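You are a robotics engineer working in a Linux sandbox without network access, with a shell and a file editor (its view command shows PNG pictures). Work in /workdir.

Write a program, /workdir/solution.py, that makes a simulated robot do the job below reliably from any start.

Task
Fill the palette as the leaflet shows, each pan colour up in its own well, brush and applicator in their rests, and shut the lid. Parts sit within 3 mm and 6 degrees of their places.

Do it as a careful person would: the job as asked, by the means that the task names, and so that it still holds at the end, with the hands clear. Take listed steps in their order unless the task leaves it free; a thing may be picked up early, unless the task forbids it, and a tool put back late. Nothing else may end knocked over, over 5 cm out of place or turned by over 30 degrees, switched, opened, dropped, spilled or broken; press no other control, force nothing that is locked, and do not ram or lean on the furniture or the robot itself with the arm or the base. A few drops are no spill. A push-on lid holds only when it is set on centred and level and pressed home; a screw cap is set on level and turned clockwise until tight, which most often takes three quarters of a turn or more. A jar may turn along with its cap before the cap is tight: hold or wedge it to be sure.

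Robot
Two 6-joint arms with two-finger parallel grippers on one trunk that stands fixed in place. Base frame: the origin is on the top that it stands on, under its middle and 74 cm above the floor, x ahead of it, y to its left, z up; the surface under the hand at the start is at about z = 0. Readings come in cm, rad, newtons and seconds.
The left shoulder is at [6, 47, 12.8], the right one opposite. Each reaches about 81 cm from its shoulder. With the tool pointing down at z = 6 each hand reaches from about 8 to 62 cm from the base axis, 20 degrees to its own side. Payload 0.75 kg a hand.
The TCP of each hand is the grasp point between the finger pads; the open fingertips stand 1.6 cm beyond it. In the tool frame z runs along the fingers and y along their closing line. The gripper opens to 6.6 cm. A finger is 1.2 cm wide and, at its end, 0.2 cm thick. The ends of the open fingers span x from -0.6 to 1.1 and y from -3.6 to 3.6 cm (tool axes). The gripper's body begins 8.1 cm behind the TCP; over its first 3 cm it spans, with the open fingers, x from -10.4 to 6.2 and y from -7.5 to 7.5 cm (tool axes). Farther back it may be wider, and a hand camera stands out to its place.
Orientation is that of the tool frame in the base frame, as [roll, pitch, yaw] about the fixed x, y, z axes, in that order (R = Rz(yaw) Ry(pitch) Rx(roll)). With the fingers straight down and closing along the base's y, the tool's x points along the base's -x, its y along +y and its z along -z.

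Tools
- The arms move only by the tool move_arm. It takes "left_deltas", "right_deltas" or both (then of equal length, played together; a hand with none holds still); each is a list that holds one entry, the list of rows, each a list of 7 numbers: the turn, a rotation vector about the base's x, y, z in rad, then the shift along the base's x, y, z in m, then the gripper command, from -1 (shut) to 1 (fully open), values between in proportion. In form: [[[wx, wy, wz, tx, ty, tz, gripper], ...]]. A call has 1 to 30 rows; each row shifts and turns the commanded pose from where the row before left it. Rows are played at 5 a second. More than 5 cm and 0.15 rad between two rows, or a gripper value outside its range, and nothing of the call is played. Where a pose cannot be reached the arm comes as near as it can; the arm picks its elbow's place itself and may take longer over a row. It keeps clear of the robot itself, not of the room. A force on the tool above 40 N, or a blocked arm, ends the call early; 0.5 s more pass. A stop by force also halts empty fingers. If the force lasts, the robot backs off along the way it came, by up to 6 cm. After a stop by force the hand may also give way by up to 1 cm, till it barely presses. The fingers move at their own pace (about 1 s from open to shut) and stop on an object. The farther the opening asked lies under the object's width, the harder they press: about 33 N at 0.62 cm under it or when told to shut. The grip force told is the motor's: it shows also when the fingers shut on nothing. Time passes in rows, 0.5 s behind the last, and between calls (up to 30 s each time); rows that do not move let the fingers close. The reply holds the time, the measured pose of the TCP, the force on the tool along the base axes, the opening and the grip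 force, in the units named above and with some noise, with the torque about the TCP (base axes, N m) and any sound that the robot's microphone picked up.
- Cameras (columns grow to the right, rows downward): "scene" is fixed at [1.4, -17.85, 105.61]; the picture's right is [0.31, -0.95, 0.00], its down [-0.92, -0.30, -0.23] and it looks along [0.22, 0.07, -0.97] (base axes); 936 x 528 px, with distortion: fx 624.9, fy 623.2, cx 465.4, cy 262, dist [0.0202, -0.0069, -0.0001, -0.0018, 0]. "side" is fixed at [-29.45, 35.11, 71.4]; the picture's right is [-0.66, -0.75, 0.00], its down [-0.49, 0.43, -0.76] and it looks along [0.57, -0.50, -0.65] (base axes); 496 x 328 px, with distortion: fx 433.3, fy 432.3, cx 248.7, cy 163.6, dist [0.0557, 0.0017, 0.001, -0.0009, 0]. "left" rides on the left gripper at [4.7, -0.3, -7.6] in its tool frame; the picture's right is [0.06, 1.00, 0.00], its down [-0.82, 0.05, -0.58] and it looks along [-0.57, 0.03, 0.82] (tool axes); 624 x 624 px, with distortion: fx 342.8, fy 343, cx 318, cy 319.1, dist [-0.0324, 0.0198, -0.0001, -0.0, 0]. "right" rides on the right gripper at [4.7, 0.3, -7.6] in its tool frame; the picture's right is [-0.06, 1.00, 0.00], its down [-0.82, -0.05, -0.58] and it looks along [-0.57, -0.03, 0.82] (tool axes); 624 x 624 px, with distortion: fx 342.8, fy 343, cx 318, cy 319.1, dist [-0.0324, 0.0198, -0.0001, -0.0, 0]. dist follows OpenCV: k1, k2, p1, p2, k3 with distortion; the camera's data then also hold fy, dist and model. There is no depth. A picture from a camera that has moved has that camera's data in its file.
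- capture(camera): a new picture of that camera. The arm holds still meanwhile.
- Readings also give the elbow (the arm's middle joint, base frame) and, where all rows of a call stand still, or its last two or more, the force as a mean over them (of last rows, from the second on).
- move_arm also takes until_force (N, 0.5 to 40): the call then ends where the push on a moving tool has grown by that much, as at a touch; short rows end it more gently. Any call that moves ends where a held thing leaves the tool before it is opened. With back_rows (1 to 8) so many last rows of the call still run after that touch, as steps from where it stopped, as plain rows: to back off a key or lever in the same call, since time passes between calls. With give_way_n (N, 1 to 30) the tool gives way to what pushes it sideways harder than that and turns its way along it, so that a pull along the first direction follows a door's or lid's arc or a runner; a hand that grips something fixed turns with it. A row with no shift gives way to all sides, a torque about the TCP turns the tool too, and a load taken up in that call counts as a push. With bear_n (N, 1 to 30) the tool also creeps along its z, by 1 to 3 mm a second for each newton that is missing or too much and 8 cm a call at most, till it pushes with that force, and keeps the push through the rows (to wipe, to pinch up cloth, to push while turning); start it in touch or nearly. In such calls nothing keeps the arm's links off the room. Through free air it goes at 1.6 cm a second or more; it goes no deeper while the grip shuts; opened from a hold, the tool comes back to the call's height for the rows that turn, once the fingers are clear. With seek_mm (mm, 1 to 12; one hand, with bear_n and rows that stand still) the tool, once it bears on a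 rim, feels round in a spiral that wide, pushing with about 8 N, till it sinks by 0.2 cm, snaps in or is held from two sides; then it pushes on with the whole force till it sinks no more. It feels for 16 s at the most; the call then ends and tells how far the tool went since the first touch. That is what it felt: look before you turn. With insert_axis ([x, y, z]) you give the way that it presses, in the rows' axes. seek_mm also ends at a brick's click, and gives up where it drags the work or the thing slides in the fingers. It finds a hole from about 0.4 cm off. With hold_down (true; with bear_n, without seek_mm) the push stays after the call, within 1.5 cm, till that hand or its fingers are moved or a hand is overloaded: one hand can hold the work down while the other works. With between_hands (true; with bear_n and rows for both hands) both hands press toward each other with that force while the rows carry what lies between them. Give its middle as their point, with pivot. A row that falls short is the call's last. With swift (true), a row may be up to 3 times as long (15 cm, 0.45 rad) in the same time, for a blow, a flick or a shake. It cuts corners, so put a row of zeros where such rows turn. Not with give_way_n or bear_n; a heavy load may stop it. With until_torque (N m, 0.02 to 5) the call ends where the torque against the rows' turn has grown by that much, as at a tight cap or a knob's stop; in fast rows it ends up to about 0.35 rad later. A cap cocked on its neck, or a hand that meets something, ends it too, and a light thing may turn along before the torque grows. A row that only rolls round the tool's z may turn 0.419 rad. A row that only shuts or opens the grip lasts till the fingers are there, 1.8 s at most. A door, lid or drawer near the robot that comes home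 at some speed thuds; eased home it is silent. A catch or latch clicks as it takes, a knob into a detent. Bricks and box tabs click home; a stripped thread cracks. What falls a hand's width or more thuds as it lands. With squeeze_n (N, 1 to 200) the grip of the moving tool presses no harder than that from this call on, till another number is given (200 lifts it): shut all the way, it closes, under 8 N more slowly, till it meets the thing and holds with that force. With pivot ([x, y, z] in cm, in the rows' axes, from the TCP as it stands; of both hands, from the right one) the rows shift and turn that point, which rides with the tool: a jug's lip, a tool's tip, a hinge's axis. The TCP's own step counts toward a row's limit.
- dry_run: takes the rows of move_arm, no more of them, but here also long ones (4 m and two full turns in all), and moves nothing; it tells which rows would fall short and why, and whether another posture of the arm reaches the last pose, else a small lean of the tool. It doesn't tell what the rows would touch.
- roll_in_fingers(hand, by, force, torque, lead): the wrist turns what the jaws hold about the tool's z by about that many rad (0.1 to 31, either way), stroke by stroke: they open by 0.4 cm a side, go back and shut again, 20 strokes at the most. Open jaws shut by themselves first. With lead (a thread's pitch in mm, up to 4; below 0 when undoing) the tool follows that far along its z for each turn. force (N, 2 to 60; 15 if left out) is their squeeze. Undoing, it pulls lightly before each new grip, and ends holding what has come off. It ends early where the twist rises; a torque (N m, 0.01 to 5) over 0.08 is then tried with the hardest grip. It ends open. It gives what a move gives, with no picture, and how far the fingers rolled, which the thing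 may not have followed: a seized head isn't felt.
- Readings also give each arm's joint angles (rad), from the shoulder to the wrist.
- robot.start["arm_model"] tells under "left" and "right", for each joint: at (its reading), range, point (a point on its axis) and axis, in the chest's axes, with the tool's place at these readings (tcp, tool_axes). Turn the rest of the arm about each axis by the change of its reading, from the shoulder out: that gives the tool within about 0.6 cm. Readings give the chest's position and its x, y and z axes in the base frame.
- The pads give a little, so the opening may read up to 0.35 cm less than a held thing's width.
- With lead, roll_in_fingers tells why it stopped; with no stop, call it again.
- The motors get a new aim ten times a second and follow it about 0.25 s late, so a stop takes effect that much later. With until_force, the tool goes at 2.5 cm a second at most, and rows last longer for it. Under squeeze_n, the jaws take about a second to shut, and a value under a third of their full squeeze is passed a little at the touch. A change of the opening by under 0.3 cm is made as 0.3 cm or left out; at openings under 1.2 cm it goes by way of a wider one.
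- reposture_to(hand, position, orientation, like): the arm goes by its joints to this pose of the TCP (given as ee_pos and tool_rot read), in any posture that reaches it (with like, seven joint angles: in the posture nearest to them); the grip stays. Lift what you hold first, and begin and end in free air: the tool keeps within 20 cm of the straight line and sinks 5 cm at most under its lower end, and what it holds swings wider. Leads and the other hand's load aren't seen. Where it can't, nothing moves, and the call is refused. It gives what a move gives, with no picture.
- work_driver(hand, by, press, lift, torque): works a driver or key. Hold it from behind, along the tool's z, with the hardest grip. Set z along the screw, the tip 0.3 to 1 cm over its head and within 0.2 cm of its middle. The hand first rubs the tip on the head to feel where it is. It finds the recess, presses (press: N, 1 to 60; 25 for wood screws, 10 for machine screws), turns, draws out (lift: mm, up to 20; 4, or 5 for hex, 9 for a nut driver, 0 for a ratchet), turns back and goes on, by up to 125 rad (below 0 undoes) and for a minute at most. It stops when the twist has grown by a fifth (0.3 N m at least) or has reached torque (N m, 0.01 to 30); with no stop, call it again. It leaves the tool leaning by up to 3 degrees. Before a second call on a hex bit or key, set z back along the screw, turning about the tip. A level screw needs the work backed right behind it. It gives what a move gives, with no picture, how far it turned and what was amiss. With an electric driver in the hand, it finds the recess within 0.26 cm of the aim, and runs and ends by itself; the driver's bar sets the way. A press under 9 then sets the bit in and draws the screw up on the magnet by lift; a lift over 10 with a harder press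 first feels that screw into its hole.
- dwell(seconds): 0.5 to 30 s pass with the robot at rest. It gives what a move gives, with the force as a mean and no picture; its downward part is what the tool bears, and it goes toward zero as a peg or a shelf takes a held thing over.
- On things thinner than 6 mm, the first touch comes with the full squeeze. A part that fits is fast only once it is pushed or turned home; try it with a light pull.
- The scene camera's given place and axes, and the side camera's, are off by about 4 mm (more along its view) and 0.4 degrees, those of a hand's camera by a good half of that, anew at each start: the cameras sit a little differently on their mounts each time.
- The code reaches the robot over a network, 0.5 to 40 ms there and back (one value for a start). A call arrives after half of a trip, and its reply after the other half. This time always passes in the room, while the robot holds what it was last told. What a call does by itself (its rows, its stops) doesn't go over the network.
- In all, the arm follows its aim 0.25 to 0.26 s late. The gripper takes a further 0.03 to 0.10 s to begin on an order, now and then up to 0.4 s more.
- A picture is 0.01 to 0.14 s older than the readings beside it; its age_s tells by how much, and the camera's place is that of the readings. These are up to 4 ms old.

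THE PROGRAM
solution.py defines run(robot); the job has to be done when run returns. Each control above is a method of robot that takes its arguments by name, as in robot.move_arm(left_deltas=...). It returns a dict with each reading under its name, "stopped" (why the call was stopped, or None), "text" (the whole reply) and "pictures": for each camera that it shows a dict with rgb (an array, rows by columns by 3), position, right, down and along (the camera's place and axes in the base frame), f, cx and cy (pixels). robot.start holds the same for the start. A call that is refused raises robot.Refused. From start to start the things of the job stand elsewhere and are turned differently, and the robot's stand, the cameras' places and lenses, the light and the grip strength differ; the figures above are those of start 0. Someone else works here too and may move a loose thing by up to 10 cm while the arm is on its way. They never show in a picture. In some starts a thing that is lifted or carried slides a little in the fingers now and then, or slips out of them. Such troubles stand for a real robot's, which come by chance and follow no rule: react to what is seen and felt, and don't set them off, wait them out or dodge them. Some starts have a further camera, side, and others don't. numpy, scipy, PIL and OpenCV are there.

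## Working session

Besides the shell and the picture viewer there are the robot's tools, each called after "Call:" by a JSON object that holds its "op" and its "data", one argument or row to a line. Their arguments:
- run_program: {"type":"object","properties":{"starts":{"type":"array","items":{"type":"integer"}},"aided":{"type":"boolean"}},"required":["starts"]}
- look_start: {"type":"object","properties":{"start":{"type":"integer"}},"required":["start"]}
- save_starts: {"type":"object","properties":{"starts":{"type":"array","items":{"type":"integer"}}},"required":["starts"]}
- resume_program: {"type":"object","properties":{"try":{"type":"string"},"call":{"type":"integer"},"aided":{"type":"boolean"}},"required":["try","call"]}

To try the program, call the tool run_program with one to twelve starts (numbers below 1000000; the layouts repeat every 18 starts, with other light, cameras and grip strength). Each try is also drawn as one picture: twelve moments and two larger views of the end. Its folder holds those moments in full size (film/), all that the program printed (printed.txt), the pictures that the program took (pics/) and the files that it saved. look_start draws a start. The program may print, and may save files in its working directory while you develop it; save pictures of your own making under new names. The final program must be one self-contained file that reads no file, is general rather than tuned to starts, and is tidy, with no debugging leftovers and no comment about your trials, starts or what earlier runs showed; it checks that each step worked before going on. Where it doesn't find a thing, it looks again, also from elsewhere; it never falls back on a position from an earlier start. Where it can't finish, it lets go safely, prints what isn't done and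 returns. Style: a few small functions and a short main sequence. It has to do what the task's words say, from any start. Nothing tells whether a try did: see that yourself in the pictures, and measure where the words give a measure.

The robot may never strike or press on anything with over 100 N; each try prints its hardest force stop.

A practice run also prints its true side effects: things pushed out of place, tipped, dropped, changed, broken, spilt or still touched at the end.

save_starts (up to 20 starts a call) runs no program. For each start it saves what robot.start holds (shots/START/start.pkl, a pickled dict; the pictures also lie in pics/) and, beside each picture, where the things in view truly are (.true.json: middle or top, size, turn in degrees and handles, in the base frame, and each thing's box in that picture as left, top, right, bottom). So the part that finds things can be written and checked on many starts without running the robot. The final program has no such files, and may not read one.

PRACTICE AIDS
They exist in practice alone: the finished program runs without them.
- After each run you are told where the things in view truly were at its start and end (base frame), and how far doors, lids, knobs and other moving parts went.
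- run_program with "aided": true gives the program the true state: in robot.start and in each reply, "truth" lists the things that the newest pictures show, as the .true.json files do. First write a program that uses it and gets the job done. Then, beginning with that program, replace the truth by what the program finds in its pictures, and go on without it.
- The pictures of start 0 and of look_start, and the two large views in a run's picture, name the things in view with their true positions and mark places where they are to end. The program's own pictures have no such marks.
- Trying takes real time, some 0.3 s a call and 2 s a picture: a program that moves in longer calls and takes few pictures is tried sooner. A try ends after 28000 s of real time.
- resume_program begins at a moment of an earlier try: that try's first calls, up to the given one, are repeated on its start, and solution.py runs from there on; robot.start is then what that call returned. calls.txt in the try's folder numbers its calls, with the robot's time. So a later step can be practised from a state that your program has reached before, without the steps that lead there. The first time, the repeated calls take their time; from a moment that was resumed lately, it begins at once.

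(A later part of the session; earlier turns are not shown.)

```bash
cd /workdir && sed -n 480,900p solution.py
```

```text
                found, sharp = nearest_edges(view, pixels, normals, radius, dark)
        self.points, self.hits = points, sharp & (np.abs(misfit(step)) < 1.5)
        self.count, self.support = self.hits.sum(), self.hits[outline].mean()


# ---------------------------------------------------------------- finding things

def tones(rgb, white):
    """Log brightness, red against green, and yellow against blue."""
    return np.log(rgb / white + 0.08).astype(np.float32) @ CHANNELS


def white_of(view, palette):
    """The colour that the palette's white floor has for this camera, where it is not overexposed."""
    picture, valid = view.from_above(1)
    pixels = picture[valid & (map_distance(palette, PALETTE_HALF) < -0.6)]
    pixels = pixels[pixels.max(1) <= max(240, np.percentile(pixels.max(1), 50))]
    low, high = np.percentile(pixels.min(1), [75, 95])
    return pixels[(pixels.min(1) >= low) & (pixels.min(1) <= high)].mean(0)


def unlikeness(tone, wanted):
    """The squared distance of a tone from the wanted one, which may lie in shadow."""
    change = tone - np.float32(wanted)
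    spread = 0.055 + 0.22 * np.hypot(*wanted[1:])
    light = change[..., 0] / np.where(change[..., 0] < 0, 0.6, 0.35)
    return light ** 2 + (change[..., 1] ** 2 + change[..., 2] ** 2) / spread ** 2


def beyond(points, half):
    """Signed distance of points from a centred box."""
    excess = np.abs(points) - half
    return norm(np.maximum(excess, 0), axis=-1) + np.minimum(excess.max(-1), 0)


def best_match(scores, distance, size, band, yaws, allowed):
    """Where on a map of scores a figure, given by its signed distance, stands out most from the band round it."""
    span = np.arange(-int(size * MAP_SCALE), int(size * MAP_SCALE) + 1) / MAP_SCALE
    best = (-1, None)
    for yaw in yaws:
        away = distance(grid(span, span) @ turn(Z, yaw)[:2, :2]).reshape(len(span), -1)
        inside, around = away < 0, (away > band[0]) & (away < band[1])
        response = cv2.filter2D(scores, -1, inside / inside.sum() - around / around.sum(), borderType=cv2.BORDER_CONSTANT)
        _, top, _, (column, row) = cv2.minMaxLoc(response, allowed.astype(np.uint8))
        if top > best[0] and row >= 0:
            best = top, shift(*(MAP_CORNER + np.array([row, column]) / MAP_SCALE), 0) @ turn(Z, yaw)
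    return best


def matches(scores, distance, size, band, yaws, allowed):
    """The clearest few matches of a figure that lie apart, and how clear each is."""
    for _ in range(4):
        score, spot = best_match(scores, distance, size, band, np.array(yaws) * DEG, allowed)
        if score < 0.15:
            return
        yield spot, score
        allowed = allowed & (map_distance(spot, (size - 2.5, 1.5)) > 1)


def spot_palette(view):
    """The palette's rough pose, from the pattern of its dark wells."""
    def from_walls(points):
        squares = np.abs(points[:, None] - SQUARE_WELLS).max(-1).min(1) - 1.7
        rounds = norm(points[:, None] - ROUND_WELLS, axis=-1).min(1) - 2.13
        nearest = np.minimum(squares, rounds)
        return np.where(nearest < -0.25, 9, nearest - 0.25)
    picture, valid = view.from_above(FLOOR + 0.3)
    light = np.log(picture.mean(-1) + 15)
    dark = np.clip(cv2.morphologyEx(light, cv2.MORPH_BLACKHAT, np.ones((7, 7))), 0, 0.4) * valid
    return best_match(dark, from_walls, 16, (0.1, 0.4), np.arange(0, 360, 2.5) * DEG, valid)


def spot_trays(pale, allowed):
    """The poses of the two trays, from the pale rims that a map shows."""
    def from_rim(points):
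        away = beyond(points, TRAY_HALF[:2])
        return np.where(away < -2.5, 9, away)
    trays = []
    for _ in range(2):
        trays.append(best_match(pale, from_rim, 19, (0, 1.5), np.arange(0, 180, 2) * DEG, allowed)[1])
        allowed = allowed & (map_distance(trays[-1], TRAY_HALF) > 8)
    return trays


def map_distance(pose, half):
    """How far each point of the map lies outside the footprint of a level box."""
    return beyond(apply(inv(pose), map_points(0))[..., :2], half[:2])


def disc(width):
    return cv2.getStructuringElement(cv2.MORPH_ELLIPSE, (width * MAP_SCALE + 1,) * 2)


def map_table(view, palette, solids):
    """The trays, and for each point of the map the room to the nearest clutter. The solids are no clutter."""
    picture, valid = view.from_above(1)
    tone = tones(picture, view.white)
    table = np.median(tone[map_distance(palette @ shift(0, -10, 0), (15, 1.5)) < 0], 0)
    change = tone - table
    pale = np.clip(1 - norm(tone[..., 1:], axis=-1) / norm(table[1:]), 0, 0.5) + np.clip(2 * change[..., 0], 0, 0.5)
    known = valid & ~view.behind(solids).from_above(1)[1]
    trays = spot_trays(np.where(valid & ~known, pale, 0.4).astype(np.float32), map_distance(palette, PALETTE_HALF) > 8)
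    for tray in trays:
        known |= map_distance(tray, TRAY_HALF) < 1.5
    bare = valid & (norm(change[..., 1:], axis=-1) < 0.09) & (np.abs(change[..., 0] + 0.15) < 0.45)
    free = cv2.morphologyEx(cv2.medianBlur((bare | known).astype(np.uint8), 9), cv2.MORPH_CLOSE, disc(6))
    return trays, cv2.distanceTransform(free, cv2.DIST_L2, 5) / MAP_SCALE


TONES = dict(cream=(0.08, 0.0, 0.12), gold=(-0.35, 0.2, 0.86), brown=(-0.75, 0.31, 0.35), green=(-0.64, -0.5, 0.27),
             blue=(-0.56, -0.36, -0.76), black=(-1.1, -0.01, -0.04), purple=(-0.44, 0.37, -0.48),
             red=(-0.76, 1.05, 0.45), teal=(-0.53, -0.88, -0.48), grey=(-0.3, -0.03, -0.06),
             pink=(-0.13, 0.42, 0.01), orange=(-0.38, 0.54, 0.79), brush=(-0.6, 0.33, -0.48), applicator=(-0.5, 0.24, 0.9))
BARE = (0.1, 0, 0)
SHAPES = dict.fromkeys(TONES, SQUARE) | dict(pink=ROUND, orange=ROUND, brush=STICK, applicator=STICK)


def lit_tones(rgb, white, floor):
    """Tones for the light on the floor round them.

    Strong light washes pale things out, so they are judged against a white floor; what glares beyond it is cream.
    """
    def dull(tone, limit):
        return norm(tone[..., 1:], axis=-1, keepdims=True) < limit
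    lit, against = tones(rgb, white * np.maximum((floor / white).max(-1, keepdims=True), 0.6)), tones(rgb, floor + 1)
    ground = tones(np.minimum(floor, white), white)
    pale = (against[..., :1] > 0) & dull(against, 0.2) & dull(ground, np.where(ground[..., :1] > -0.1, 0.12, 0.07))
    return np.where((lit[..., :1] > 0.16) & dull(lit, 0.12), np.float32(TONES['cream']), np.where(pale, against, lit))


def shows_colour(view, pose, part, doubt):
    """Whether a solid's top is in sight and has the part's colour rather than another, given some benefit of the doubt."""
    pose, half = pose @ inv(lie_of(pose)), np.abs(lie_of(pose)[:3, :3]) @ part.shape.half
    top = view.project(apply(pose, grid(*[np.linspace(-0.6, 0.6, 7)] * 2, [0.9]) * half))[None]
    floor = view.project(apply(pose, np.c_[np.sign(CIRCLE) * np.minimum(1, 1.5 * np.abs(CIRCLE)) * (half[:2] + 0.8),
                                           np.full(len(CIRCLE), -half[2])]))[None]
    shown = sample(view.open_sight(), top) > 0
    if shown.mean() < 0.6:
        return False
    tone = np.median(lit_tones(sample(view.rgb, top)[shown], view.white, np.percentile(sample(view.rgb, floor)[0], 75, 0)), 0)
    rivals = [BARE] * int(tone[0] > -0.06) + [TONES[name] for name in TONES if SHAPES[name] is part.shape or name == 'grey']
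    return unlikeness(tone, TONES[part.name]) <= min(unlikeness(tone, rival) for rival in rivals) + doubt


def shows_plate(view, pose, part):
    """Whether a pan shows its underside: a colourless plate within a rim of the pan's colour."""
    rings = part.shape.top_edges[:, None, 0] * [(size, size, 1) for size in (0.6, *np.arange(0.88, 1.13, 0.04))]
    tone = tones(sample(view.rgb, view.project(apply(pose, rings))), view.white)
    unlike = unlikeness(tone, TONES[part.name])
    return np.median(unlike[:, 1:].min(1)) < 0.3 * np.median(unlike[:, 0]) - 0.1 and norm(np.median(tone[:, 0, 1:], 0)) < 0.25


def fit_near(view, edges, guesses, slack, reach):
    """Edges fitted within reach (cm) of the guesses."""
    distance = norm(np.reshape(guesses, (-1, 4, 4))[0, :3, 3] - view.pose[:3, 3])
    return Fit(view, edges, guesses, slack, int(reach * view.picture['f'] / distance) + 2)


def fit_lying(view, part, guesses, reach, rise=0.3):
    """A part fitted near the guesses: square on its floor or, if it is askew, at any slant; then it is set level.

    rise is the slack in the height of a pan that is askew.
    """
    guesses, edges, slack = np.reshape(guesses, (-1, 1, 4, 4)), part.shape.edges, [[1, 1, 0.12], [0.01, 0.01, 0.15]]
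    lie = lie_of(guesses[0, 0])
    if part.askew:
        guesses = guesses @ inv(lie) @ [np.eye(4), *turn(X, [-0.3, 0.3]), *turn(Y, [-0.3, 0.3])] @ lie
        edges = edges if stands(lie) else part.shape.upper_edges
        slack = [[1, 1, 0.05 if part.shape is STICK else rise], [0.1, 0.1, 0.15]]
    fit = fit_near(view, edges, guesses, np.ravel(slack @ np.abs(lie[:3, :3])), reach + 0.4 * part.askew)
    if fit.count and part.askew:
        fit.pose = shift(0, 0, fit.pose[2, 3]) @ flattened(fit.pose @ inv(lie)) @ lie
    return fit


def spots_of(view, part, allowed):
    """Places on the map where a view shows the part's colour and outline, and how clearly; the likeliest first."""
    picture, valid = view.from_above(2 * part.shape.half[2] + TRAY_FLOOR)
    floor = np.where(valid[..., None], cv2.morphologyEx(picture * valid[..., None], cv2.MORPH_CLOSE, disc(5)), 255)
    tone = np.where(valid[..., None], lit_tones(picture, view.white, cv2.morphologyEx(floor, cv2.MORPH_OPEN, disc(4))), BARE)
    scores = np.exp(-0.5 * unlikeness(tone, TONES[part.name])).astype(np.float32)
    if part.shape is STICK:
        return matches(scores, lambda p: beyond(p, (3.5, 0.35)), 5.5, (0.4, 1.2), range(0, 180, 6), allowed & valid)
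    return matches(scores, lambda p: norm(p, axis=1) - part.shape.half[0] + 0.1, 4, (1.0, 1.7), [0], allowed & valid)


def outlines_of(view, shape, allowed):
    """Places on the map where a view shows the outline of a pan round a plain middle of any colour."""
    def from_outline(points):
        away = (norm(points, axis=1) if shape is ROUND else np.abs(points).max(1)) - shape.half[0] + 0.1
        return np.where(away < 0.2, -away - 0.2, 9)
    picture, valid = view.from_above(2 * shape.half[2] + TRAY_FLOOR)
    change = norm(np.gradient(tones(picture, view.white), axis=(0, 1)), axis=(0, -1))
    scores = np.tanh(10 * change).astype(np.float32) * valid
    yaws = [0] if shape is ROUND else range(0, 90, 10)
    return [spot for spot, _ in matches(scores, from_outline, 4, (0.3, 3), yaws, allowed & valid)]


def lid_angle_in(view, palette):
    """The angle at which the lid's pink walls explain most of the picture beside the palette's own pink rim."""
    tone = tones(view.rgb, view.white)
    rim = [corners_of(palette @ shift(*middle * PALETTE_HALF), PALETTE_HALF * (1 - middle ** 2) + 0.6)
           for middle in np.array([[1, 0, 0], [-1, 0, 0], [0, 1, 0], [0, -1, 0]])]
    evidence = np.where((tone[..., 1] > 0.25) & (np.abs(tone[..., 2]) < 0.25), 1., -1.) * view.behind(rim).open_sight()
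    depths = np.linspace(0.3, LID_DEPTH - 0.3, 6)
    walls = np.vstack([grid(np.arange(-15, 15, 0.2), [-LID_LENGTH], depths), grid([-15.1, 15.1], np.arange(-15, 0, 0.2), depths)])
    angles = np.arange(0, 126) * DEG
    pixels = view.project(apply(palette @ HINGE @ turn(X, -angles), walls))
    return angles[sample(evidence, pixels).sum(1).argmax()]


LEAFLET_SCALE = 1.17


def patches_in(view):
    """The middles, in pixels, of the compact figures that stand out from lighter paper."""
    light = cv2.GaussianBlur(view.rgb.min(-1), (0, 0), 0.6)
    ink = light < 0.85 * cv2.morphologyEx(light, cv2.MORPH_CLOSE, np.ones((61, 61)))
    middles = []
    for contour in cv2.findContours(ink.astype(np.uint8), cv2.RETR_LIST, cv2.CHAIN_APPROX_SIMPLE)[0]:
        area, (middle, size, _) = cv2.contourArea(contour), cv2.minAreaRect(contour)
        if 200 < area < 4000 and area > 0.72 * np.prod(size) and min(size) > 0.5 * max(size):
            middles.append(middle)
    return np.reshape(middles, (-1, 2))


def leaning(pose):
    return shift(*pose[:3]) @ turn(Z, pose[3]) @ turn(X, pose[4])


def find_leaflet(view):
    """The pose of the leaflet's drawing, from patches that lie as the palette's wells do, or None."""
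    patches, wells = patches_in(view), np.array(SQUARE_WELLS + ROUND_WELLS) * LEAFLET_SCALE
    if len(patches) < 9:
        return None
    seen, drawn = patches @ [1, -1j], wells @ [1, 1j]
    rightward = np.cross(view.pose[:3, 2], [0, 0, 1]) @ view.pose[:3, :2] @ [1, -1j]
    best = np.inf, None
    for first, last in ((0, 4), (5, 9), (5, 11)):
        for start, end in grid(seen, seen):
            scale = (end - start) / (drawn[last] - drawn[first])
            if (scale / rightward).real > 3:
                misses = np.abs((seen[:, None] - start) / scale + drawn[first] - drawn)
                best = min(best, (np.minimum(misses.min(0), 2).sum(), misses.argmin(0)), key=lambda match: match[0])
    if best[1] is None:
        return None

    def errors(pose):
        return (view.project(apply(leaning(pose), np.c_[wells, np.zeros(len(wells))])) - patches[best[1]]).ravel()
    ray = np.r_[(patches[best[1]].mean(0) - view.rgb.shape[0] / 2) / view.picture['f'], 1] @ view.pose[:3, :3].T
    fit = least_squares(errors, [*(view.pose[:3, 3] + 45 * ray), np.arctan2(ray[1], ray[0]) - np.pi / 2, 1], loss='cauchy')
    return leaning(fit.x) if (norm(fit.fun.reshape(-1, 2), axis=1) < 2.5).sum() >= 9 else None


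def read_leaflet(view, leaflet):
    """The place in the palette that the leaflet shows for each part, or None if a colour is in doubt."""
    def colour_at(places, half):
        patch = np.array(places)[:, None] + grid(*[np.linspace(-1, 1, 9)] * 2) * half
        return np.median(sample(view.rgb, view.project(apply(leaflet, LEAFLET_SCALE * patch @ np.eye(2, 3)))), 1)
    paper, homes = colour_at([(-3, 2.03)], (10, 0.2)), {}
    for shape, places in ((SQUARE, SQUARE_WELLS), (ROUND, ROUND_WELLS), (STICK, RESTS)):
        names = [name for name in TONES if SHAPES[name] is shape]
        tone = tones(colour_at(places, 0.6 * shape.half[:2]), paper)
        mismatch = np.array([unlikeness(tone, TONES[name]) for name in names])
        rows, columns = linear_sum_assignment(mismatch)
        if mismatch[rows, columns].max() > 9:
            return None
        homes |= {names[row]: shift(*places[column], FLOOR + shape.seat) for row, column in zip(rows, columns)}
    return homes


# ---------------------------------------------------------------- what is known of the table

CLUTTER_HEIGHT = 7
POLE = shift(-4, 0, 0), (8, 3, 60)
FEET = (shift(1, 0, 4), (5, 5, 4)), (shift(6, 47, 3.5), (9, 9, 3.5)), (shift(6, -47, 3.5), (9, 9, 3.5))


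class Part:
    """pose is None while it is not known where the part lies; losses are the places where it went missing.

    A part is askew when it may lean on something; its colour faces up, down or sideways.
    Its home is given in the palette's frame. blame makes each arm and tilt dearer that has been used on it in vain.
    """

    def __init__(self, name):
        self.name, self.shape = name, SHAPES[name]
        self.pose = self.home = None
        self.seated, self.askew, self.faces = False, False, 'up'
        self.setbacks, self.losses, self.blame = 0, [], np.zeros((2, len(TILTS)))

    def lose(self, pose):
        self.pose, self.seated = None, False
        self.losses.append(pose[:2, 3])

    def leave(self, pose):
        """Notes where it was put. A pan that has been laid down from its side must be looked at anew."""
        if stands(pose):
            self.pose, self.faces = pose @ turn(X, np.pi), 'sideways'
        elif self.faces == 'sideways':
            self.losses.clear()
            self.lose(pose)
        else:
            self.pose = pose


class Bench:
    """The arms, the poses of the things on the table, and a map of the room that other clutter leaves."""

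    def __init__(self, robot):
        self.robot, self.arms = robot, [Arm(robot, 'left'), Arm(robot, 'right')]
        self.parts = [Part(name) for name in TONES]
        self.palette = self.leaflet = self.room = self.scene = None
        self.lid_angle = LID_OPEN
        self.trays, self.cradles = [], []

    def misses(self, part):
        return part.pose is None and all(arm.part is not part for arm in self.arms)

    def lid(self):
        pose = self.palette @ HINGE @ turn(X, -self.lid_angle)
        return pose @ shift(0, -7.7, LID_DEPTH / 2), np.array([15.3, 7.8, LID_DEPTH / 2])

    def cards(self):
        return [] if self.leaflet is None else [(self.leaflet @ shift(0, -3.5, -3), np.array([21.5, 15.5, 3]))]

    def screens(self):
        """The corners of the robot's feet, the leaflet and the lid, whose colours must not be taken for parts."""
        return [corners_of(pose, np.add(half, 0.4)) for pose, half in (*FEET, *self.cards(), self.lid())]

    def floor_at(self, pose):
        floors = [(self.palette, PALETTE_HALF, FLOOR + WALL / 2)] + [(tray, TRAY_HALF, TRAY_FLOOR) for tray in self.trays]
        return max(height * (beyond((inv(floor) @ pose)[:2, 3], half[:2]) < 0) for floor, half, height in floors)

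    def move_palette(self, pose):
        self.palette = pose
        for part in self.parts:
            if part.seated:
                part.pose = pose @ part.home

    def tall_things(self, floor):
        """Boxes (pose, half size) round the table up to a height, the robot's pole and feet, the leaflet and the lid."""
        return [(shift(30, 0, floor - 5), (90, 120, 5)), POLE, *FEET, *self.cards(), self.lid()]

    def obstacles(self, without):
        things = self.tall_things(-0.3) + [(self.palette, PALETTE_HALF)]
        for tray in self.trays:
            for side in (-1, 1):
                things += [(tray @ shift(side * (TRAY_HALF[0] - 0.2), 0, 0), TRAY_HALF * (0, 1, 1) + (0.2, 0, 0)),
                           (tray @ shift(0, side * (TRAY_HALF[1] - 0.2), 0), TRAY_HALF * (1, 0, 1) + (0, 0.2, 0))]
        things += [(pose @ shift(side * 4.3, 0, -0.4), (1.8, 0.8, 0.7)) for pose in self.cradles for side in (-1, 1)]
        return things + [(part.pose, part.shape.half) for part in self.parts if part is not without and part.pose is not None]

    def room_at(self, points):
        cells = np.clip(((points[..., :2] - MAP_CORNER) * MAP_SCALE).astype(int), 0, np.array(self.room.shape) - 1)
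        return self.room[cells[..., 0], cells[..., 1]]


# ---------------------------------------------------------------- planning

TILTS = np.arange(-40, 51, 10) * DEG
RELAY_COST, PLAY, HOVER = 3.0, 0.9, 1.5


def skin(*spans):
    """Points about 2 cm apart on the surface of a box."""
    points = grid(*(np.linspace(low, high, int((high - low) / 2.2) + 2) for low, high in spans))
    return points[np.isclose(points[..., None], spans).any((1, 2))]


BODY = np.vstack([skin((-3, 3), (-7.5, 7.5), (-10, -8.1)), skin((-3, 3), (-3, 3), (-22, -12)),
                  skin((-11, -5), (-2.1, 2.1), (-13.5, -9.6)), skin((4.2, 6.2), (-1, 1), (-9.4, -7.3))])
LIMB = grid([0], [0], np.arange(9, 31, 3))


def tightness(bench, arm, q, gap, obstacles, loose=False):
    """How near the arm and its load come to things: 1 where just a margin is left. Loose fingers get a wide one."""
    fingers = np.vstack([finger(gap, side, back, 0.13 * (back > 3))[0]
                         for side in (-1, 1) for back in (0, 0.7, 1.5, 3, 4.5, 6.5)])
    load = apply(arm.hold, skin(*np.outer(arm.part.shape.half, (-1, 1)))) if loose and arm.part else np.zeros((0, 3))
    hand = np.vstack([fingers, BODY, load])
    upper, fore, tool = arm.links(q)
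    points = np.concatenate([apply(tool, hand), apply(fore, LIMB), apply(upper, LIMB[2:])], -2)
    limbs = np.arange(points.shape[-2]) >= len(hand)
    margin = np.full(len(limbs), 1.2)
    if not loose:
        margin[:len(fingers)] = 0.15 + 0.13 * (TIP - fingers[:, 2])

    def strain(distance):
        return (margin / np.maximum(distance - 4 * limbs, 0.01)).max(-1) ** 2
    total = strain(np.maximum(bench.room_at(points), points[..., 2] - CLUTTER_HEIGHT))
    x, y, z = np.moveaxis(points, -1, 0).astype(np.float32)
    for pose, half in obstacles:
        (cx, cy, cz), (dx, dy, dz), reach = pose[:3, 3], np.abs(pose[:3, :3]) @ half, np.float32(4 + 4 * limbs)
        near = (z < cz + dz + reach) & (np.abs(x - cx) < dx + reach) & (np.abs(y - cy) < dy + reach)
        if near.any():
            distance = np.full(near.shape, 99.)
            distance[near] = beyond(apply(inv(pose), points[near]), half)
            total += strain(distance)
    return total


def joint_room(q):
    return np.minimum(q - LOWEST, HIGHEST - q).min(-1)


def effort(bench, arm, paths, gap, obstacles, loose=False, limit=1.6):
    """The cost of each path of tool poses (..., waypoint, 4, 4): infinite if out of reach or too tight."""
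    q = arm.joints(paths)
    room = joint_room(q).min(-1)
    cost = np.full(room.shape, np.inf)
    tight = np.concatenate([tightness(bench, arm, batch, gap, obstacles, loose).max(-1)
                            for batch in np.array_split(q[room > 0], room.size // 200 + 1)])
    cost[room > 0] = np.where(tight < limit, 3 * tight, np.inf)
    return cost + np.exp(-10 * np.maximum(room, 0))


def grasps(shape):
    """The tool's pose in a part's frame for each of the tilts, with the fingertips' lowest corner at the same depth."""
    tips = shift(0.3 * np.tan(TILTS), 0, 0.5 * np.abs(np.sin(TILTS)) - shape.tip_depth)
    return tips @ turn(Y, np.pi - TILTS) @ shift(-TIP_X, 0, -TIP)
```

```bash
cd /workdir && sed -n 900,1250p solution.py
```

```text
    return tips @ turn(Y, np.pi - TILTS) @ shift(-TIP_X, 0, -TIP)


def approach(tool):
    """The way to a grasp: along the tool to just above it, then straight down."""
    near = shift(0, 0, HOVER) @ tool
    return np.stack([near @ shift(0, 0, -6), near @ shift(0, 0, -3), near, tool], -3)


def handling(bench, part, poses):
    """The cost, for each arm, pose and tilt, of taking or leaving the part; after setbacks, tighter ways count too."""
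    awkward = (TILTS / (25 * DEG)) ** 2 * np.where(TILTS > 0, 1, 0.7)
    paths, limit = approach(poses[..., None, :, :] @ grasps(part.shape)), 1.6 * min(1 + part.setbacks, 4)
    return np.array([effort(bench, arm, paths, part.shape.width + PLAY, bench.obstacles(part), limit=limit) + awkward + blame
                     for arm, blame in zip(bench.arms, part.blame)])


def tilt_of(hold):
    return np.arctan2(hold[2, 0], -hold[2, 2])


def taking(bench, part):
    """The cost, for each arm, start and tilt, of getting hold of a part; only its present hold, if it is in a hand."""
    for who, arm in enumerate(bench.arms):
        if arm.part is part:
            costs = np.full((2, 1, len(TILTS)), np.inf)
            costs[who, 0, np.abs(TILTS - tilt_of(arm.hold)).argmin()] = 0
            return costs
    poses = part.pose @ part.shape.starts
    return handling(bench, part, poses) + (part.shape.start_costs + 40 * np.abs(poses[:, 2, 1]))[:, None]


def free_spots(bench, part, arms):
    """Poses (spot, heading) on the bare table near these arms, and which of them have room for the part."""
    spots = grid(np.arange(8, 52, 2.), np.arange(-50, 31, 2.), [part.shape.half[2]])
    poses = shift(*spots.T)[:, None] @ turn(Z, np.arange(12) * 30 * DEG)
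    rim = apply(poses, grid(np.linspace(-1, 1, 5), [-1, 1], [0]) * part.shape.half)
    room = bench.room_at(rim)
    for pose, half in bench.obstacles(part)[1:] + [(tray, TRAY_HALF) for tray in bench.trays]:
        room = np.minimum(room, beyond(apply(inv(pose), rim), half))
    free = room.min(-1) > 1.8
    stretch = sum((norm(spots[:, :2] - arm.base[:2, 3], axis=1) - 35) ** 2 for arm in arms)
    nearest = np.argsort(np.where(free.any(1), stretch, np.inf))[:60:2]
    return poses[nearest], free[nearest]


def giving(bench, part):
    """The poses that a part is to be brought to, and the cost for each arm, pose and tilt of leaving it there.

    A pan on its side is laid on the table. One that is upside down is stood there, to be taken by its other face.
    """
    if part.faces == 'up':
        goals = bench.palette @ part.home @ part.shape.turns
        return goals, handling(bench, part, goals)
    goals = np.concatenate([poses[free] for poses, free in (free_spots(bench, part, [arm]) for arm in bench.arms)])
    if part.faces == 'sideways':
        return goals, handling(bench, part, goals)
    goals = goals @ shift(0, 0, np.ptp(part.shape.half)) @ turn(Y, [[np.pi / 2], [-np.pi / 2]])
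    costs = handling(bench, part, goals)
    return goals.reshape(-1, 4, 4), (costs + costs.min((0, 3))[::-1, :, None]).reshape(2, -1, len(TILTS))


class Move:
    """The cheapest next move for a part: arm, start, grasp and goal, its cost, and whether the goal is its home.

    Where no arm can do the move in one go, the part is left on the table where an arm can take it on from.
    start is a turn in the part's frame; the goal is in the palette's frame.
    """

    def __init__(self, bench, part):
        shape, take = part.shape, taking(bench, part)
        goals, give = giving(bench, part)
        direct = take.min(1) + give.min(1)
        who, tilt = np.unravel_index(direct.argmin(), direct.shape)
        self.cost, goal, self.home = direct.min(), goals[give[who, :, tilt].argmin()], part.faces == 'up'
        if self.cost > RELAY_COST + take.min() + give.min() + 1:
            poses, free = free_spots(bench, part, [bench.arms[costs.min((1, 2)).argmin()] for costs in (take, give)])
            stop = np.where(free[..., None], handling(bench, part, poses), np.inf)
            onward = (stop + give.min(1)[:, None, None]).min((0, 3))
            period = 12 // min(12, len(shape.turns))
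            onward = np.tile(onward.reshape(len(poses), -1, period).min(1), 12 // period)
            relay = RELAY_COST + take.min(1)[:, None, None] + stop + onward[..., None]
            if relay.min() < self.cost:
                who, spot, heading, tilt = np.unravel_index(relay.argmin(), relay.shape)
                self.cost, goal, self.home = relay.min(), poses[spot, heading], False
        self.arm, self.start = bench.arms[who], shape.starts[take[who, :, tilt].argmin()]
        self.tilt, self.grasp, self.goal = TILTS[tilt], grasps(shape)[tilt], inv(bench.palette) @ goal


# ---------------------------------------------------------------- moving and looking

def travel(bench, arm, goal):
    """Brings an arm through free air to joint angles, over or round what is in the way; the other one waits aside."""
    for other in bench.arms:
        other.regain()
        if other is not arm and goal is not arm.aside and np.abs(other.q - other.aside).max() > 0.15:
            travel(bench, other, other.aside)
    obstacles = bench.tall_things(3)

    def strain(*path):
        return tightness(bench, arm, densify(np.array(path), 0.04), max(arm.gap, arm.opening), obstacles, True)

    def exits(q):
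        backed = arm.joints(arm.tool(q) @ shift(0, 0, [-5, -10]))
        vias = [q + rise * RAISE for rise in (0, 0.12, 0.25, 0.4, 0.6)] + [*backed, *(backed + 0.25 * RAISE)]
        vias = np.clip(vias, np.minimum(LOWEST, q), np.maximum(HIGHEST, q))
        return [(via, 2 * norm(via - q) + 20 * (strain(q, via).max() - strain(q, q).max())) for via in vias]
    start, best = arm.q, (np.inf, None)
    for cost, out, back in sorted(((a + b, out, back) for out, a in exits(start) for back, b in exits(goal)),
                                  key=lambda way: way[0]):
        if cost < best[0]:
            best = min(best, (cost + 6 * strain(out, back).max(), [out, back, goal]), key=lambda way: way[0])
    if strain(start, *best[1]).max() > 3 + 2 * max(strain(start, start).max(), strain(goal, goal).max()):
        raise Setback(f'no free way was found for the {arm.side} arm')
    arm.follow(best[1])


def look_at(bench, points, arms, height, seen=()):
    """Takes an arm's camera to where it sees the points clear of the lid, away from the postures already used."""
    leans = np.concatenate([turn(Z, way) @ turn(Y, [15 * DEG, 30 * DEG]) @ turn(Z, -way) for way in np.arange(8) * 45 * DEG])
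    leans = np.concatenate([[np.eye(4)], leans])[:, None]
    tools = shift(*np.mean(points, 0)) @ leans @ turn(Z, np.arange(12) * 30 * DEG) @ shift(-2, 0, height) @ DOWN
    tools = tools.reshape(-1, 4, 4)
    lid, half = bench.lid()
    costs = []
    for arm in arms:
        eyes = (tools @ arm.mount)[:, None, None, :3, 3]
        rays = points[:, None] + np.linspace(0.03, 1, 30)[:, None] * (eyes - points[:, None])
        hidden = (beyond(apply(inv(lid), rays), half) < 0.8).any(-1).mean(-1)
        q = arm.joints(tools)
        costs.append(effort(bench, arm, tools[:, None], FULL_GAP, bench.tall_things(3), True) + 8 * hidden
                     + 10 * (1 + tools[:, 2, 2]) + 0.2 * norm(q - arm.q, axis=1)
                     + sum(4 * np.exp(-norm(tools[:, :3, :3] - before[:3, :3], axis=(1, 2)) ** 2) for before in seen))
    who, best = np.unravel_index(np.argmin(costs), np.shape(costs))
    if not np.isfinite(costs[who][best]):
        raise Setback('no arm can look there')
    arm = arms[who]
    if not arm.part:
        arm.opening = FULL_GAP
    travel(bench, arm, arm.joints(tools[best]))
    return arm, arm.look()


def survey(bench):
    """Takes both arms aside and finds the palette, its lid, the trays and the clutter in the scene camera."""
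    for arm in bench.arms:
        arm.regain()
        if bench.room is None:
            arm.follow([arm.q + 0.1 * RAISE, arm.aside])
        elif np.abs(arm.q - arm.aside).max() > 0.15:
            travel(bench, arm, arm.aside)
    picture = bench.robot.capture(camera='scene')['pictures']['scene']
    view = bench.scene = View(picture, camera_pose(picture))
    score, palette = spot_palette(view)
    if bench.palette is None or not close(palette, bench.palette, 2.5, 5 * DEG):
        palette = palette if score > 0.12 else bench.palette
        if palette is None:
            raise Setback('the palette was not seen')
        bench.move_palette(palette)
    view.white = white_of(view, palette)
    angle = lid_angle_in(view, palette)
    if abs(angle - bench.lid_angle) > 7 * DEG:
        bench.lid_angle = angle
    chart(bench)


def chart(bench):
    solids = [(bench.palette, PALETTE_HALF), bench.lid(), *bench.cards()]
    trays, bench.room = map_table(bench.scene, bench.palette, [corners_of(pose, half + 1.5) for pose, half in solids])
    bench.trays = [next((old for old in bench.trays if norm((old - tray)[:2, 3]) < 2.5), tray) for tray in trays]


def close(pose, other, distance, angle):
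    step = step_of(inv(other) @ pose)
    return norm(step[:3]) < distance and norm(step[3:]) < angle


UNCALIBRATED, ROUGH, FINE = [2, 2, 1, 0.07, 0.07, 0.07], [2, 2, 0.15, 0.007, 0.007, 0.07], [0.5, 0.5, 0.08, 0.003, 0.003, 0.03]


def fit_palette(bench, view, slack):
    """The palette's pose in a view. Unless it is finely known, it is also tried turned, and a well further each way."""
    def fit_from(middle, reach, yaws=(0,)):
        seated = [corners_of(middle @ part.home, part.shape.half + 0.05) for part in bench.parts if part.seated]
        pixels = int(reach * view.picture['f'] / view.pose[2, 3])
        return Fit(view.behind(seated), PALETTE, middle @ turn(Z, np.array(yaws) * DEG), slack, pixels, True)

    def improved(best, steps, enough, reach):
        middle = start
        if best.support > 0.4:
            middle = best.pose if slack is UNCALIBRATED else start @ flattened(inv(start) @ best.pose)
        for step in steps:
            if best.support < enough:
                fit = fit_from(middle @ shift(*step, 0), reach)
                best = fit if fit.support > best.support + 0.04 and fit.count > 0.8 * best.count else best
        return best
    start = bench.palette if slack is FINE else flattened(bench.palette)
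    if slack is FINE:
        best = fit_from(start, 0.8)
    else:
        best = fit_from(start, 0.7 + 0.09 * view.pose[2, 3], (0, -6, -3, 3, 6))
        best = improved(best, grid([0, -4.6, 4.6], [0, -4.75, 4.75]), 0.9, 2.3 if slack is UNCALIBRATED else 0.8)
    best = improved(best, grid([0, -0.3, 0.3], [0, -0.3, 0.3]), 0.8, 0.6)
    if best.support < (0.6 if slack is FINE else 0.7) or best.count < 40:
        raise Setback('the palette was not where it was expected')
    return best.pose


def wells_of(bench):
    return apply(bench.palette, np.c_[SQUARE_WELLS + ROUND_WELLS + RESTS, np.full(14, FLOOR + WALL)])


def find_mount(arm, view):
    """Corrects the camera's place on the hand by the outline of the open fingers."""
    edges = np.vstack([edges_of(finger(arm.gap, side, 3.1), spacing=0.1) for side in (-1, 1)])
    depths = np.arange(-0.45, 0.61, 0.15)
    fit = Fit(View(view.picture, arm.told_mount), edges[edges[:, 0, 2] > TIP - 3], shift(-0.42 * depths, 0, depths),
              [0.2, 0.2, 0.2, 0.004, 0.004, 0.004], 20, True)
    return fit.support, inv(fit.pose) @ arm.told_mount


def calibrate(bench):
    """Finds each arm's joint offsets, camera mount and white from views of the palette in several postures."""
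    sightings = []
    for who, arm in enumerate(bench.arms):
        views, mounts = [], []
        for height in (24, 18, 22):
            _, view = look_at(bench, wells_of(bench), [arm], height, [view.pose @ inv(arm.mount) for view in views])
            sightings.append((who, arm.joints(arm.read), inv(view.pose) @ fit_palette(bench, view, UNCALIBRATED)))
            views.append(view)
            mounts.append(find_mount(arm, view))
        arm.mount = max(mounts, key=lambda mount: mount[0])[1]
        arm.white = np.median([white_of(view, bench.palette) for view in views], 0)

    def palette_at(unknowns):
        return shift(*unknowns[12:14], 0) @ turn(Z, unknowns[14])

    def errors(unknowns):
        offsets = unknowns[:12].reshape(2, 6)
        misses = [step_of(inv(palette_at(unknowns)) @ bench.arms[who].tool(q + offsets[who]) @ bench.arms[who].mount @ seen)
                  for who, q, seen in sightings]
        return np.r_[np.ravel(misses / np.array([0.1, 0.1, 0.1, 0.005, 0.005, 0.005])),
                     np.ravel(offsets / (np.array([0.4, 0.4, 0.5, 2, 2, 2]) * DEG))]
    fit = least_squares(errors, np.r_[np.zeros(12), bench.palette[:2, 3], yaw_of(bench.palette)], loss='soft_l1', f_scale=2)
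    if np.abs(fit.fun).max() > 12:
        raise Setback('the views of the palette disagree')
    for arm, offset in zip(bench.arms, fit.x[:12].reshape(2, 6)):
        arm.offset = offset
    bench.move_palette(palette_at(fit.x))


def study_leaflet(bench):
    """Looks ahead with the right hand's camera, from one place after another, until the leaflet is read."""
    arm = bench.arms[1]
    for x, y, z, heading, rise in ((27, -17, 42, 3, 45), (22, -17, 36, 5, 55), (25, -22, 42, 20, 45),
                                   (25, -24, 42, -8, 45), (22, -30, 38, 35, 50)):
        travel(bench, arm, arm.joints(shift(x, y, z) @ turn(Z, heading * DEG) @ turn(Y, -rise * DEG) @ DOWN))
        view = arm.look()
        leaflet = find_leaflet(view)
        homes = leaflet is not None and read_leaflet(view, leaflet)
        if homes:
            bench.leaflet = leaflet
            for part in bench.parts:
                part.home = homes[part.name]
            return chart(bench)
    raise Setback('the leaflet could not be read')


def find_parts(bench, view):
    """Looks in a hand's view for all parts whose place is unknown, and corrects the trays that it shows."""
    view = view.behind(bench.screens())
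    for index, tray in enumerate(bench.trays):
        fit = Fit(view, TRAY, tray @ turn(Z, np.array([0, -2, 2]) * DEG), [1, 1, 0.1, 0.003, 0.003, 0.05], 25)
        if fit.support > 0.75 and fit.count > 90 and norm((view.pose - tray)[:2, 3]) < 22:
            bench.trays[index] = flattened(fit.pose)
    known = [part for part in bench.parts if part.pose is not None]
    untaken = np.all([map_distance(flattened(part.pose), part.shape.half) > 0.3 for part in known], 0)
    for part in filter(bench.misses, bench.parts):
        near = (bench.room > 1 - part.setbacks / 2) & (map_distance(view.pose @ shift(0, -8, 25), (0, 0)) < 20)
        allowed = near if part.losses else near & untaken & (map_distance(bench.palette, PALETTE_HALF) > 0.5)
        finds = [find for spot in spots_of(view, part, allowed) for find in finds_at(bench, view, part, *spot)]
        if part.losses and part.shape is not STICK:
            off_wells = norm(map_points(0)[..., None, :2] - wells_of(bench)[:, :2], axis=-1).min(-1) > 0.9
            finds += [find for spot in outlines_of(view, part.shape, near & untaken & off_wells)
                      for find in finds_at(bench, view, part, spot, 0.4) if find[-1] == 'down']
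        finds = [find for find in finds
                 if all(norm((find[1] - other.pose)[:2, 3]) > 1.2 for other in known if STICK not in (part.shape, other.shape))]
        _, part.pose, part.askew, part.faces = max(finds, key=lambda find: find[0], default=(0, None, False, 'up'))
        if finds and part.shape is STICK and not part.losses and bench.floor_at(part.pose) == TRAY_FLOOR:
            bench.cradles.append(part.pose)


def guesses_at(bench, part, spot):
    """Sets of poses that a part may have at a spot: a stick may be in a tray's cradle, a missing pan on its side."""
    floor, half = bench.floor_at(spot), part.shape.half
    if part.shape is STICK:
        astride = any(beyond((inv(cradle) @ spot)[:2, 3], (2, 0)) < 1.2 for cradle in bench.cradles)
        cradled = floor == TRAY_FLOOR and (astride or not part.losses)
        return [spot @ shift(0, 0, floor + (STICK.seat if cradled else half[2])) @ turn(Z, np.arange(-6, 7, 3) * DEG)]
    yaws = turn(Z, np.arange(0, 180, 10) * DEG)
    lying = spot @ shift(0, 0, floor + half[2]) @ yaws[:9 if part.shape is SQUARE else 1]
    return [lying, spot @ shift(0, 0, floor + half[0]) @ yaws @ turn(Y, np.pi / 2)] if part.losses else [lying]


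def finds_at(bench, view, part, spot, clearness):
    """The fits of a part at a spot that pass: merit, pose, whether it is askew, and which way it faces.

    A spot where it has gone missing twice does not count. The underside of the black pan looks like an empty well.
    """
    if sum(norm(spot[:2, 3] - place) < part.shape.half[0] + 0.5 for place in part.losses) > 1:
        return
    on_palette = bench.floor_at(spot) > FLOOR
    may_be_over = part.losses and part.shape is not STICK and not (on_palette and part.name == 'black')
    for guesses in guesses_at(bench, part, spot):
        standing = stands(guesses[0])
        for part.askew in [True] if on_palette else [False, True] if part.losses and not standing else [False]:
            fit = fit_lying(view, part, guesses, 1.0)
            if fit.support > max(min(1.25 - clearness, 0.8) - 0.03 * part.setbacks, 0.58):
                faces = 'sideways' if standing else 'down' if may_be_over and shows_plate(view, fit.pose, part) else 'up'
                if faces == 'down' or shows_colour(view, fit.pose, part, 0.2 * min(part.setbacks, 5)):
                    yield fit.support + clearness / 2 - 0.1 * part.askew - 0.05 * standing, fit.pose, part.askew, faces
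                    break


def search(bench, part):
    """Looks for a part: where it was last, where the scene shows its colour, on the trays, then all over the table."""
    spots = [spot[:2, 3] for spot, _ in spots_of(bench.scene.behind(bench.screens()), part, bench.room > 0)]
    places = part.losses[-1:] + spots[:1] + [place + 6 for place in part.losses[-3:]]
    places += [tray[:2, 3] for tray in bench.trays] + spots
    places += [place for place in grid([15., 30, 43], np.arange(-52., 30, 16)) if bench.room_at(place) > 0]
    seen = []
    for place in places:
        with suppress(Setback):
            arm, view = look_at(bench, np.array([[*place, 1]]), bench.arms, 20, seen[-3:])
            seen.append(arm.tool())
            find_parts(bench, view)
        if part.pose is not None:
            return
    del part.losses[:-1]
    raise Setback(f'the {part.name} was not found')
# ---------------------------------------------------------------- handling

SQUEEZE = 15


def sight_part(arm, part, reach):
    """Corrects the pose of a part that lies before the fingers. Among dark wells the black pan's height does not show."""
    view = arm.look()
    fit = fit_lying(view, part, part.pose, reach, 0.03 if part.name == 'black' else 0.3)
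    if fit.support < 0.55 or reach > 1 and part.faces != 'down' and not shows_colour(view, fit.pose, part, 1):
        part.lose(part.pose)
```

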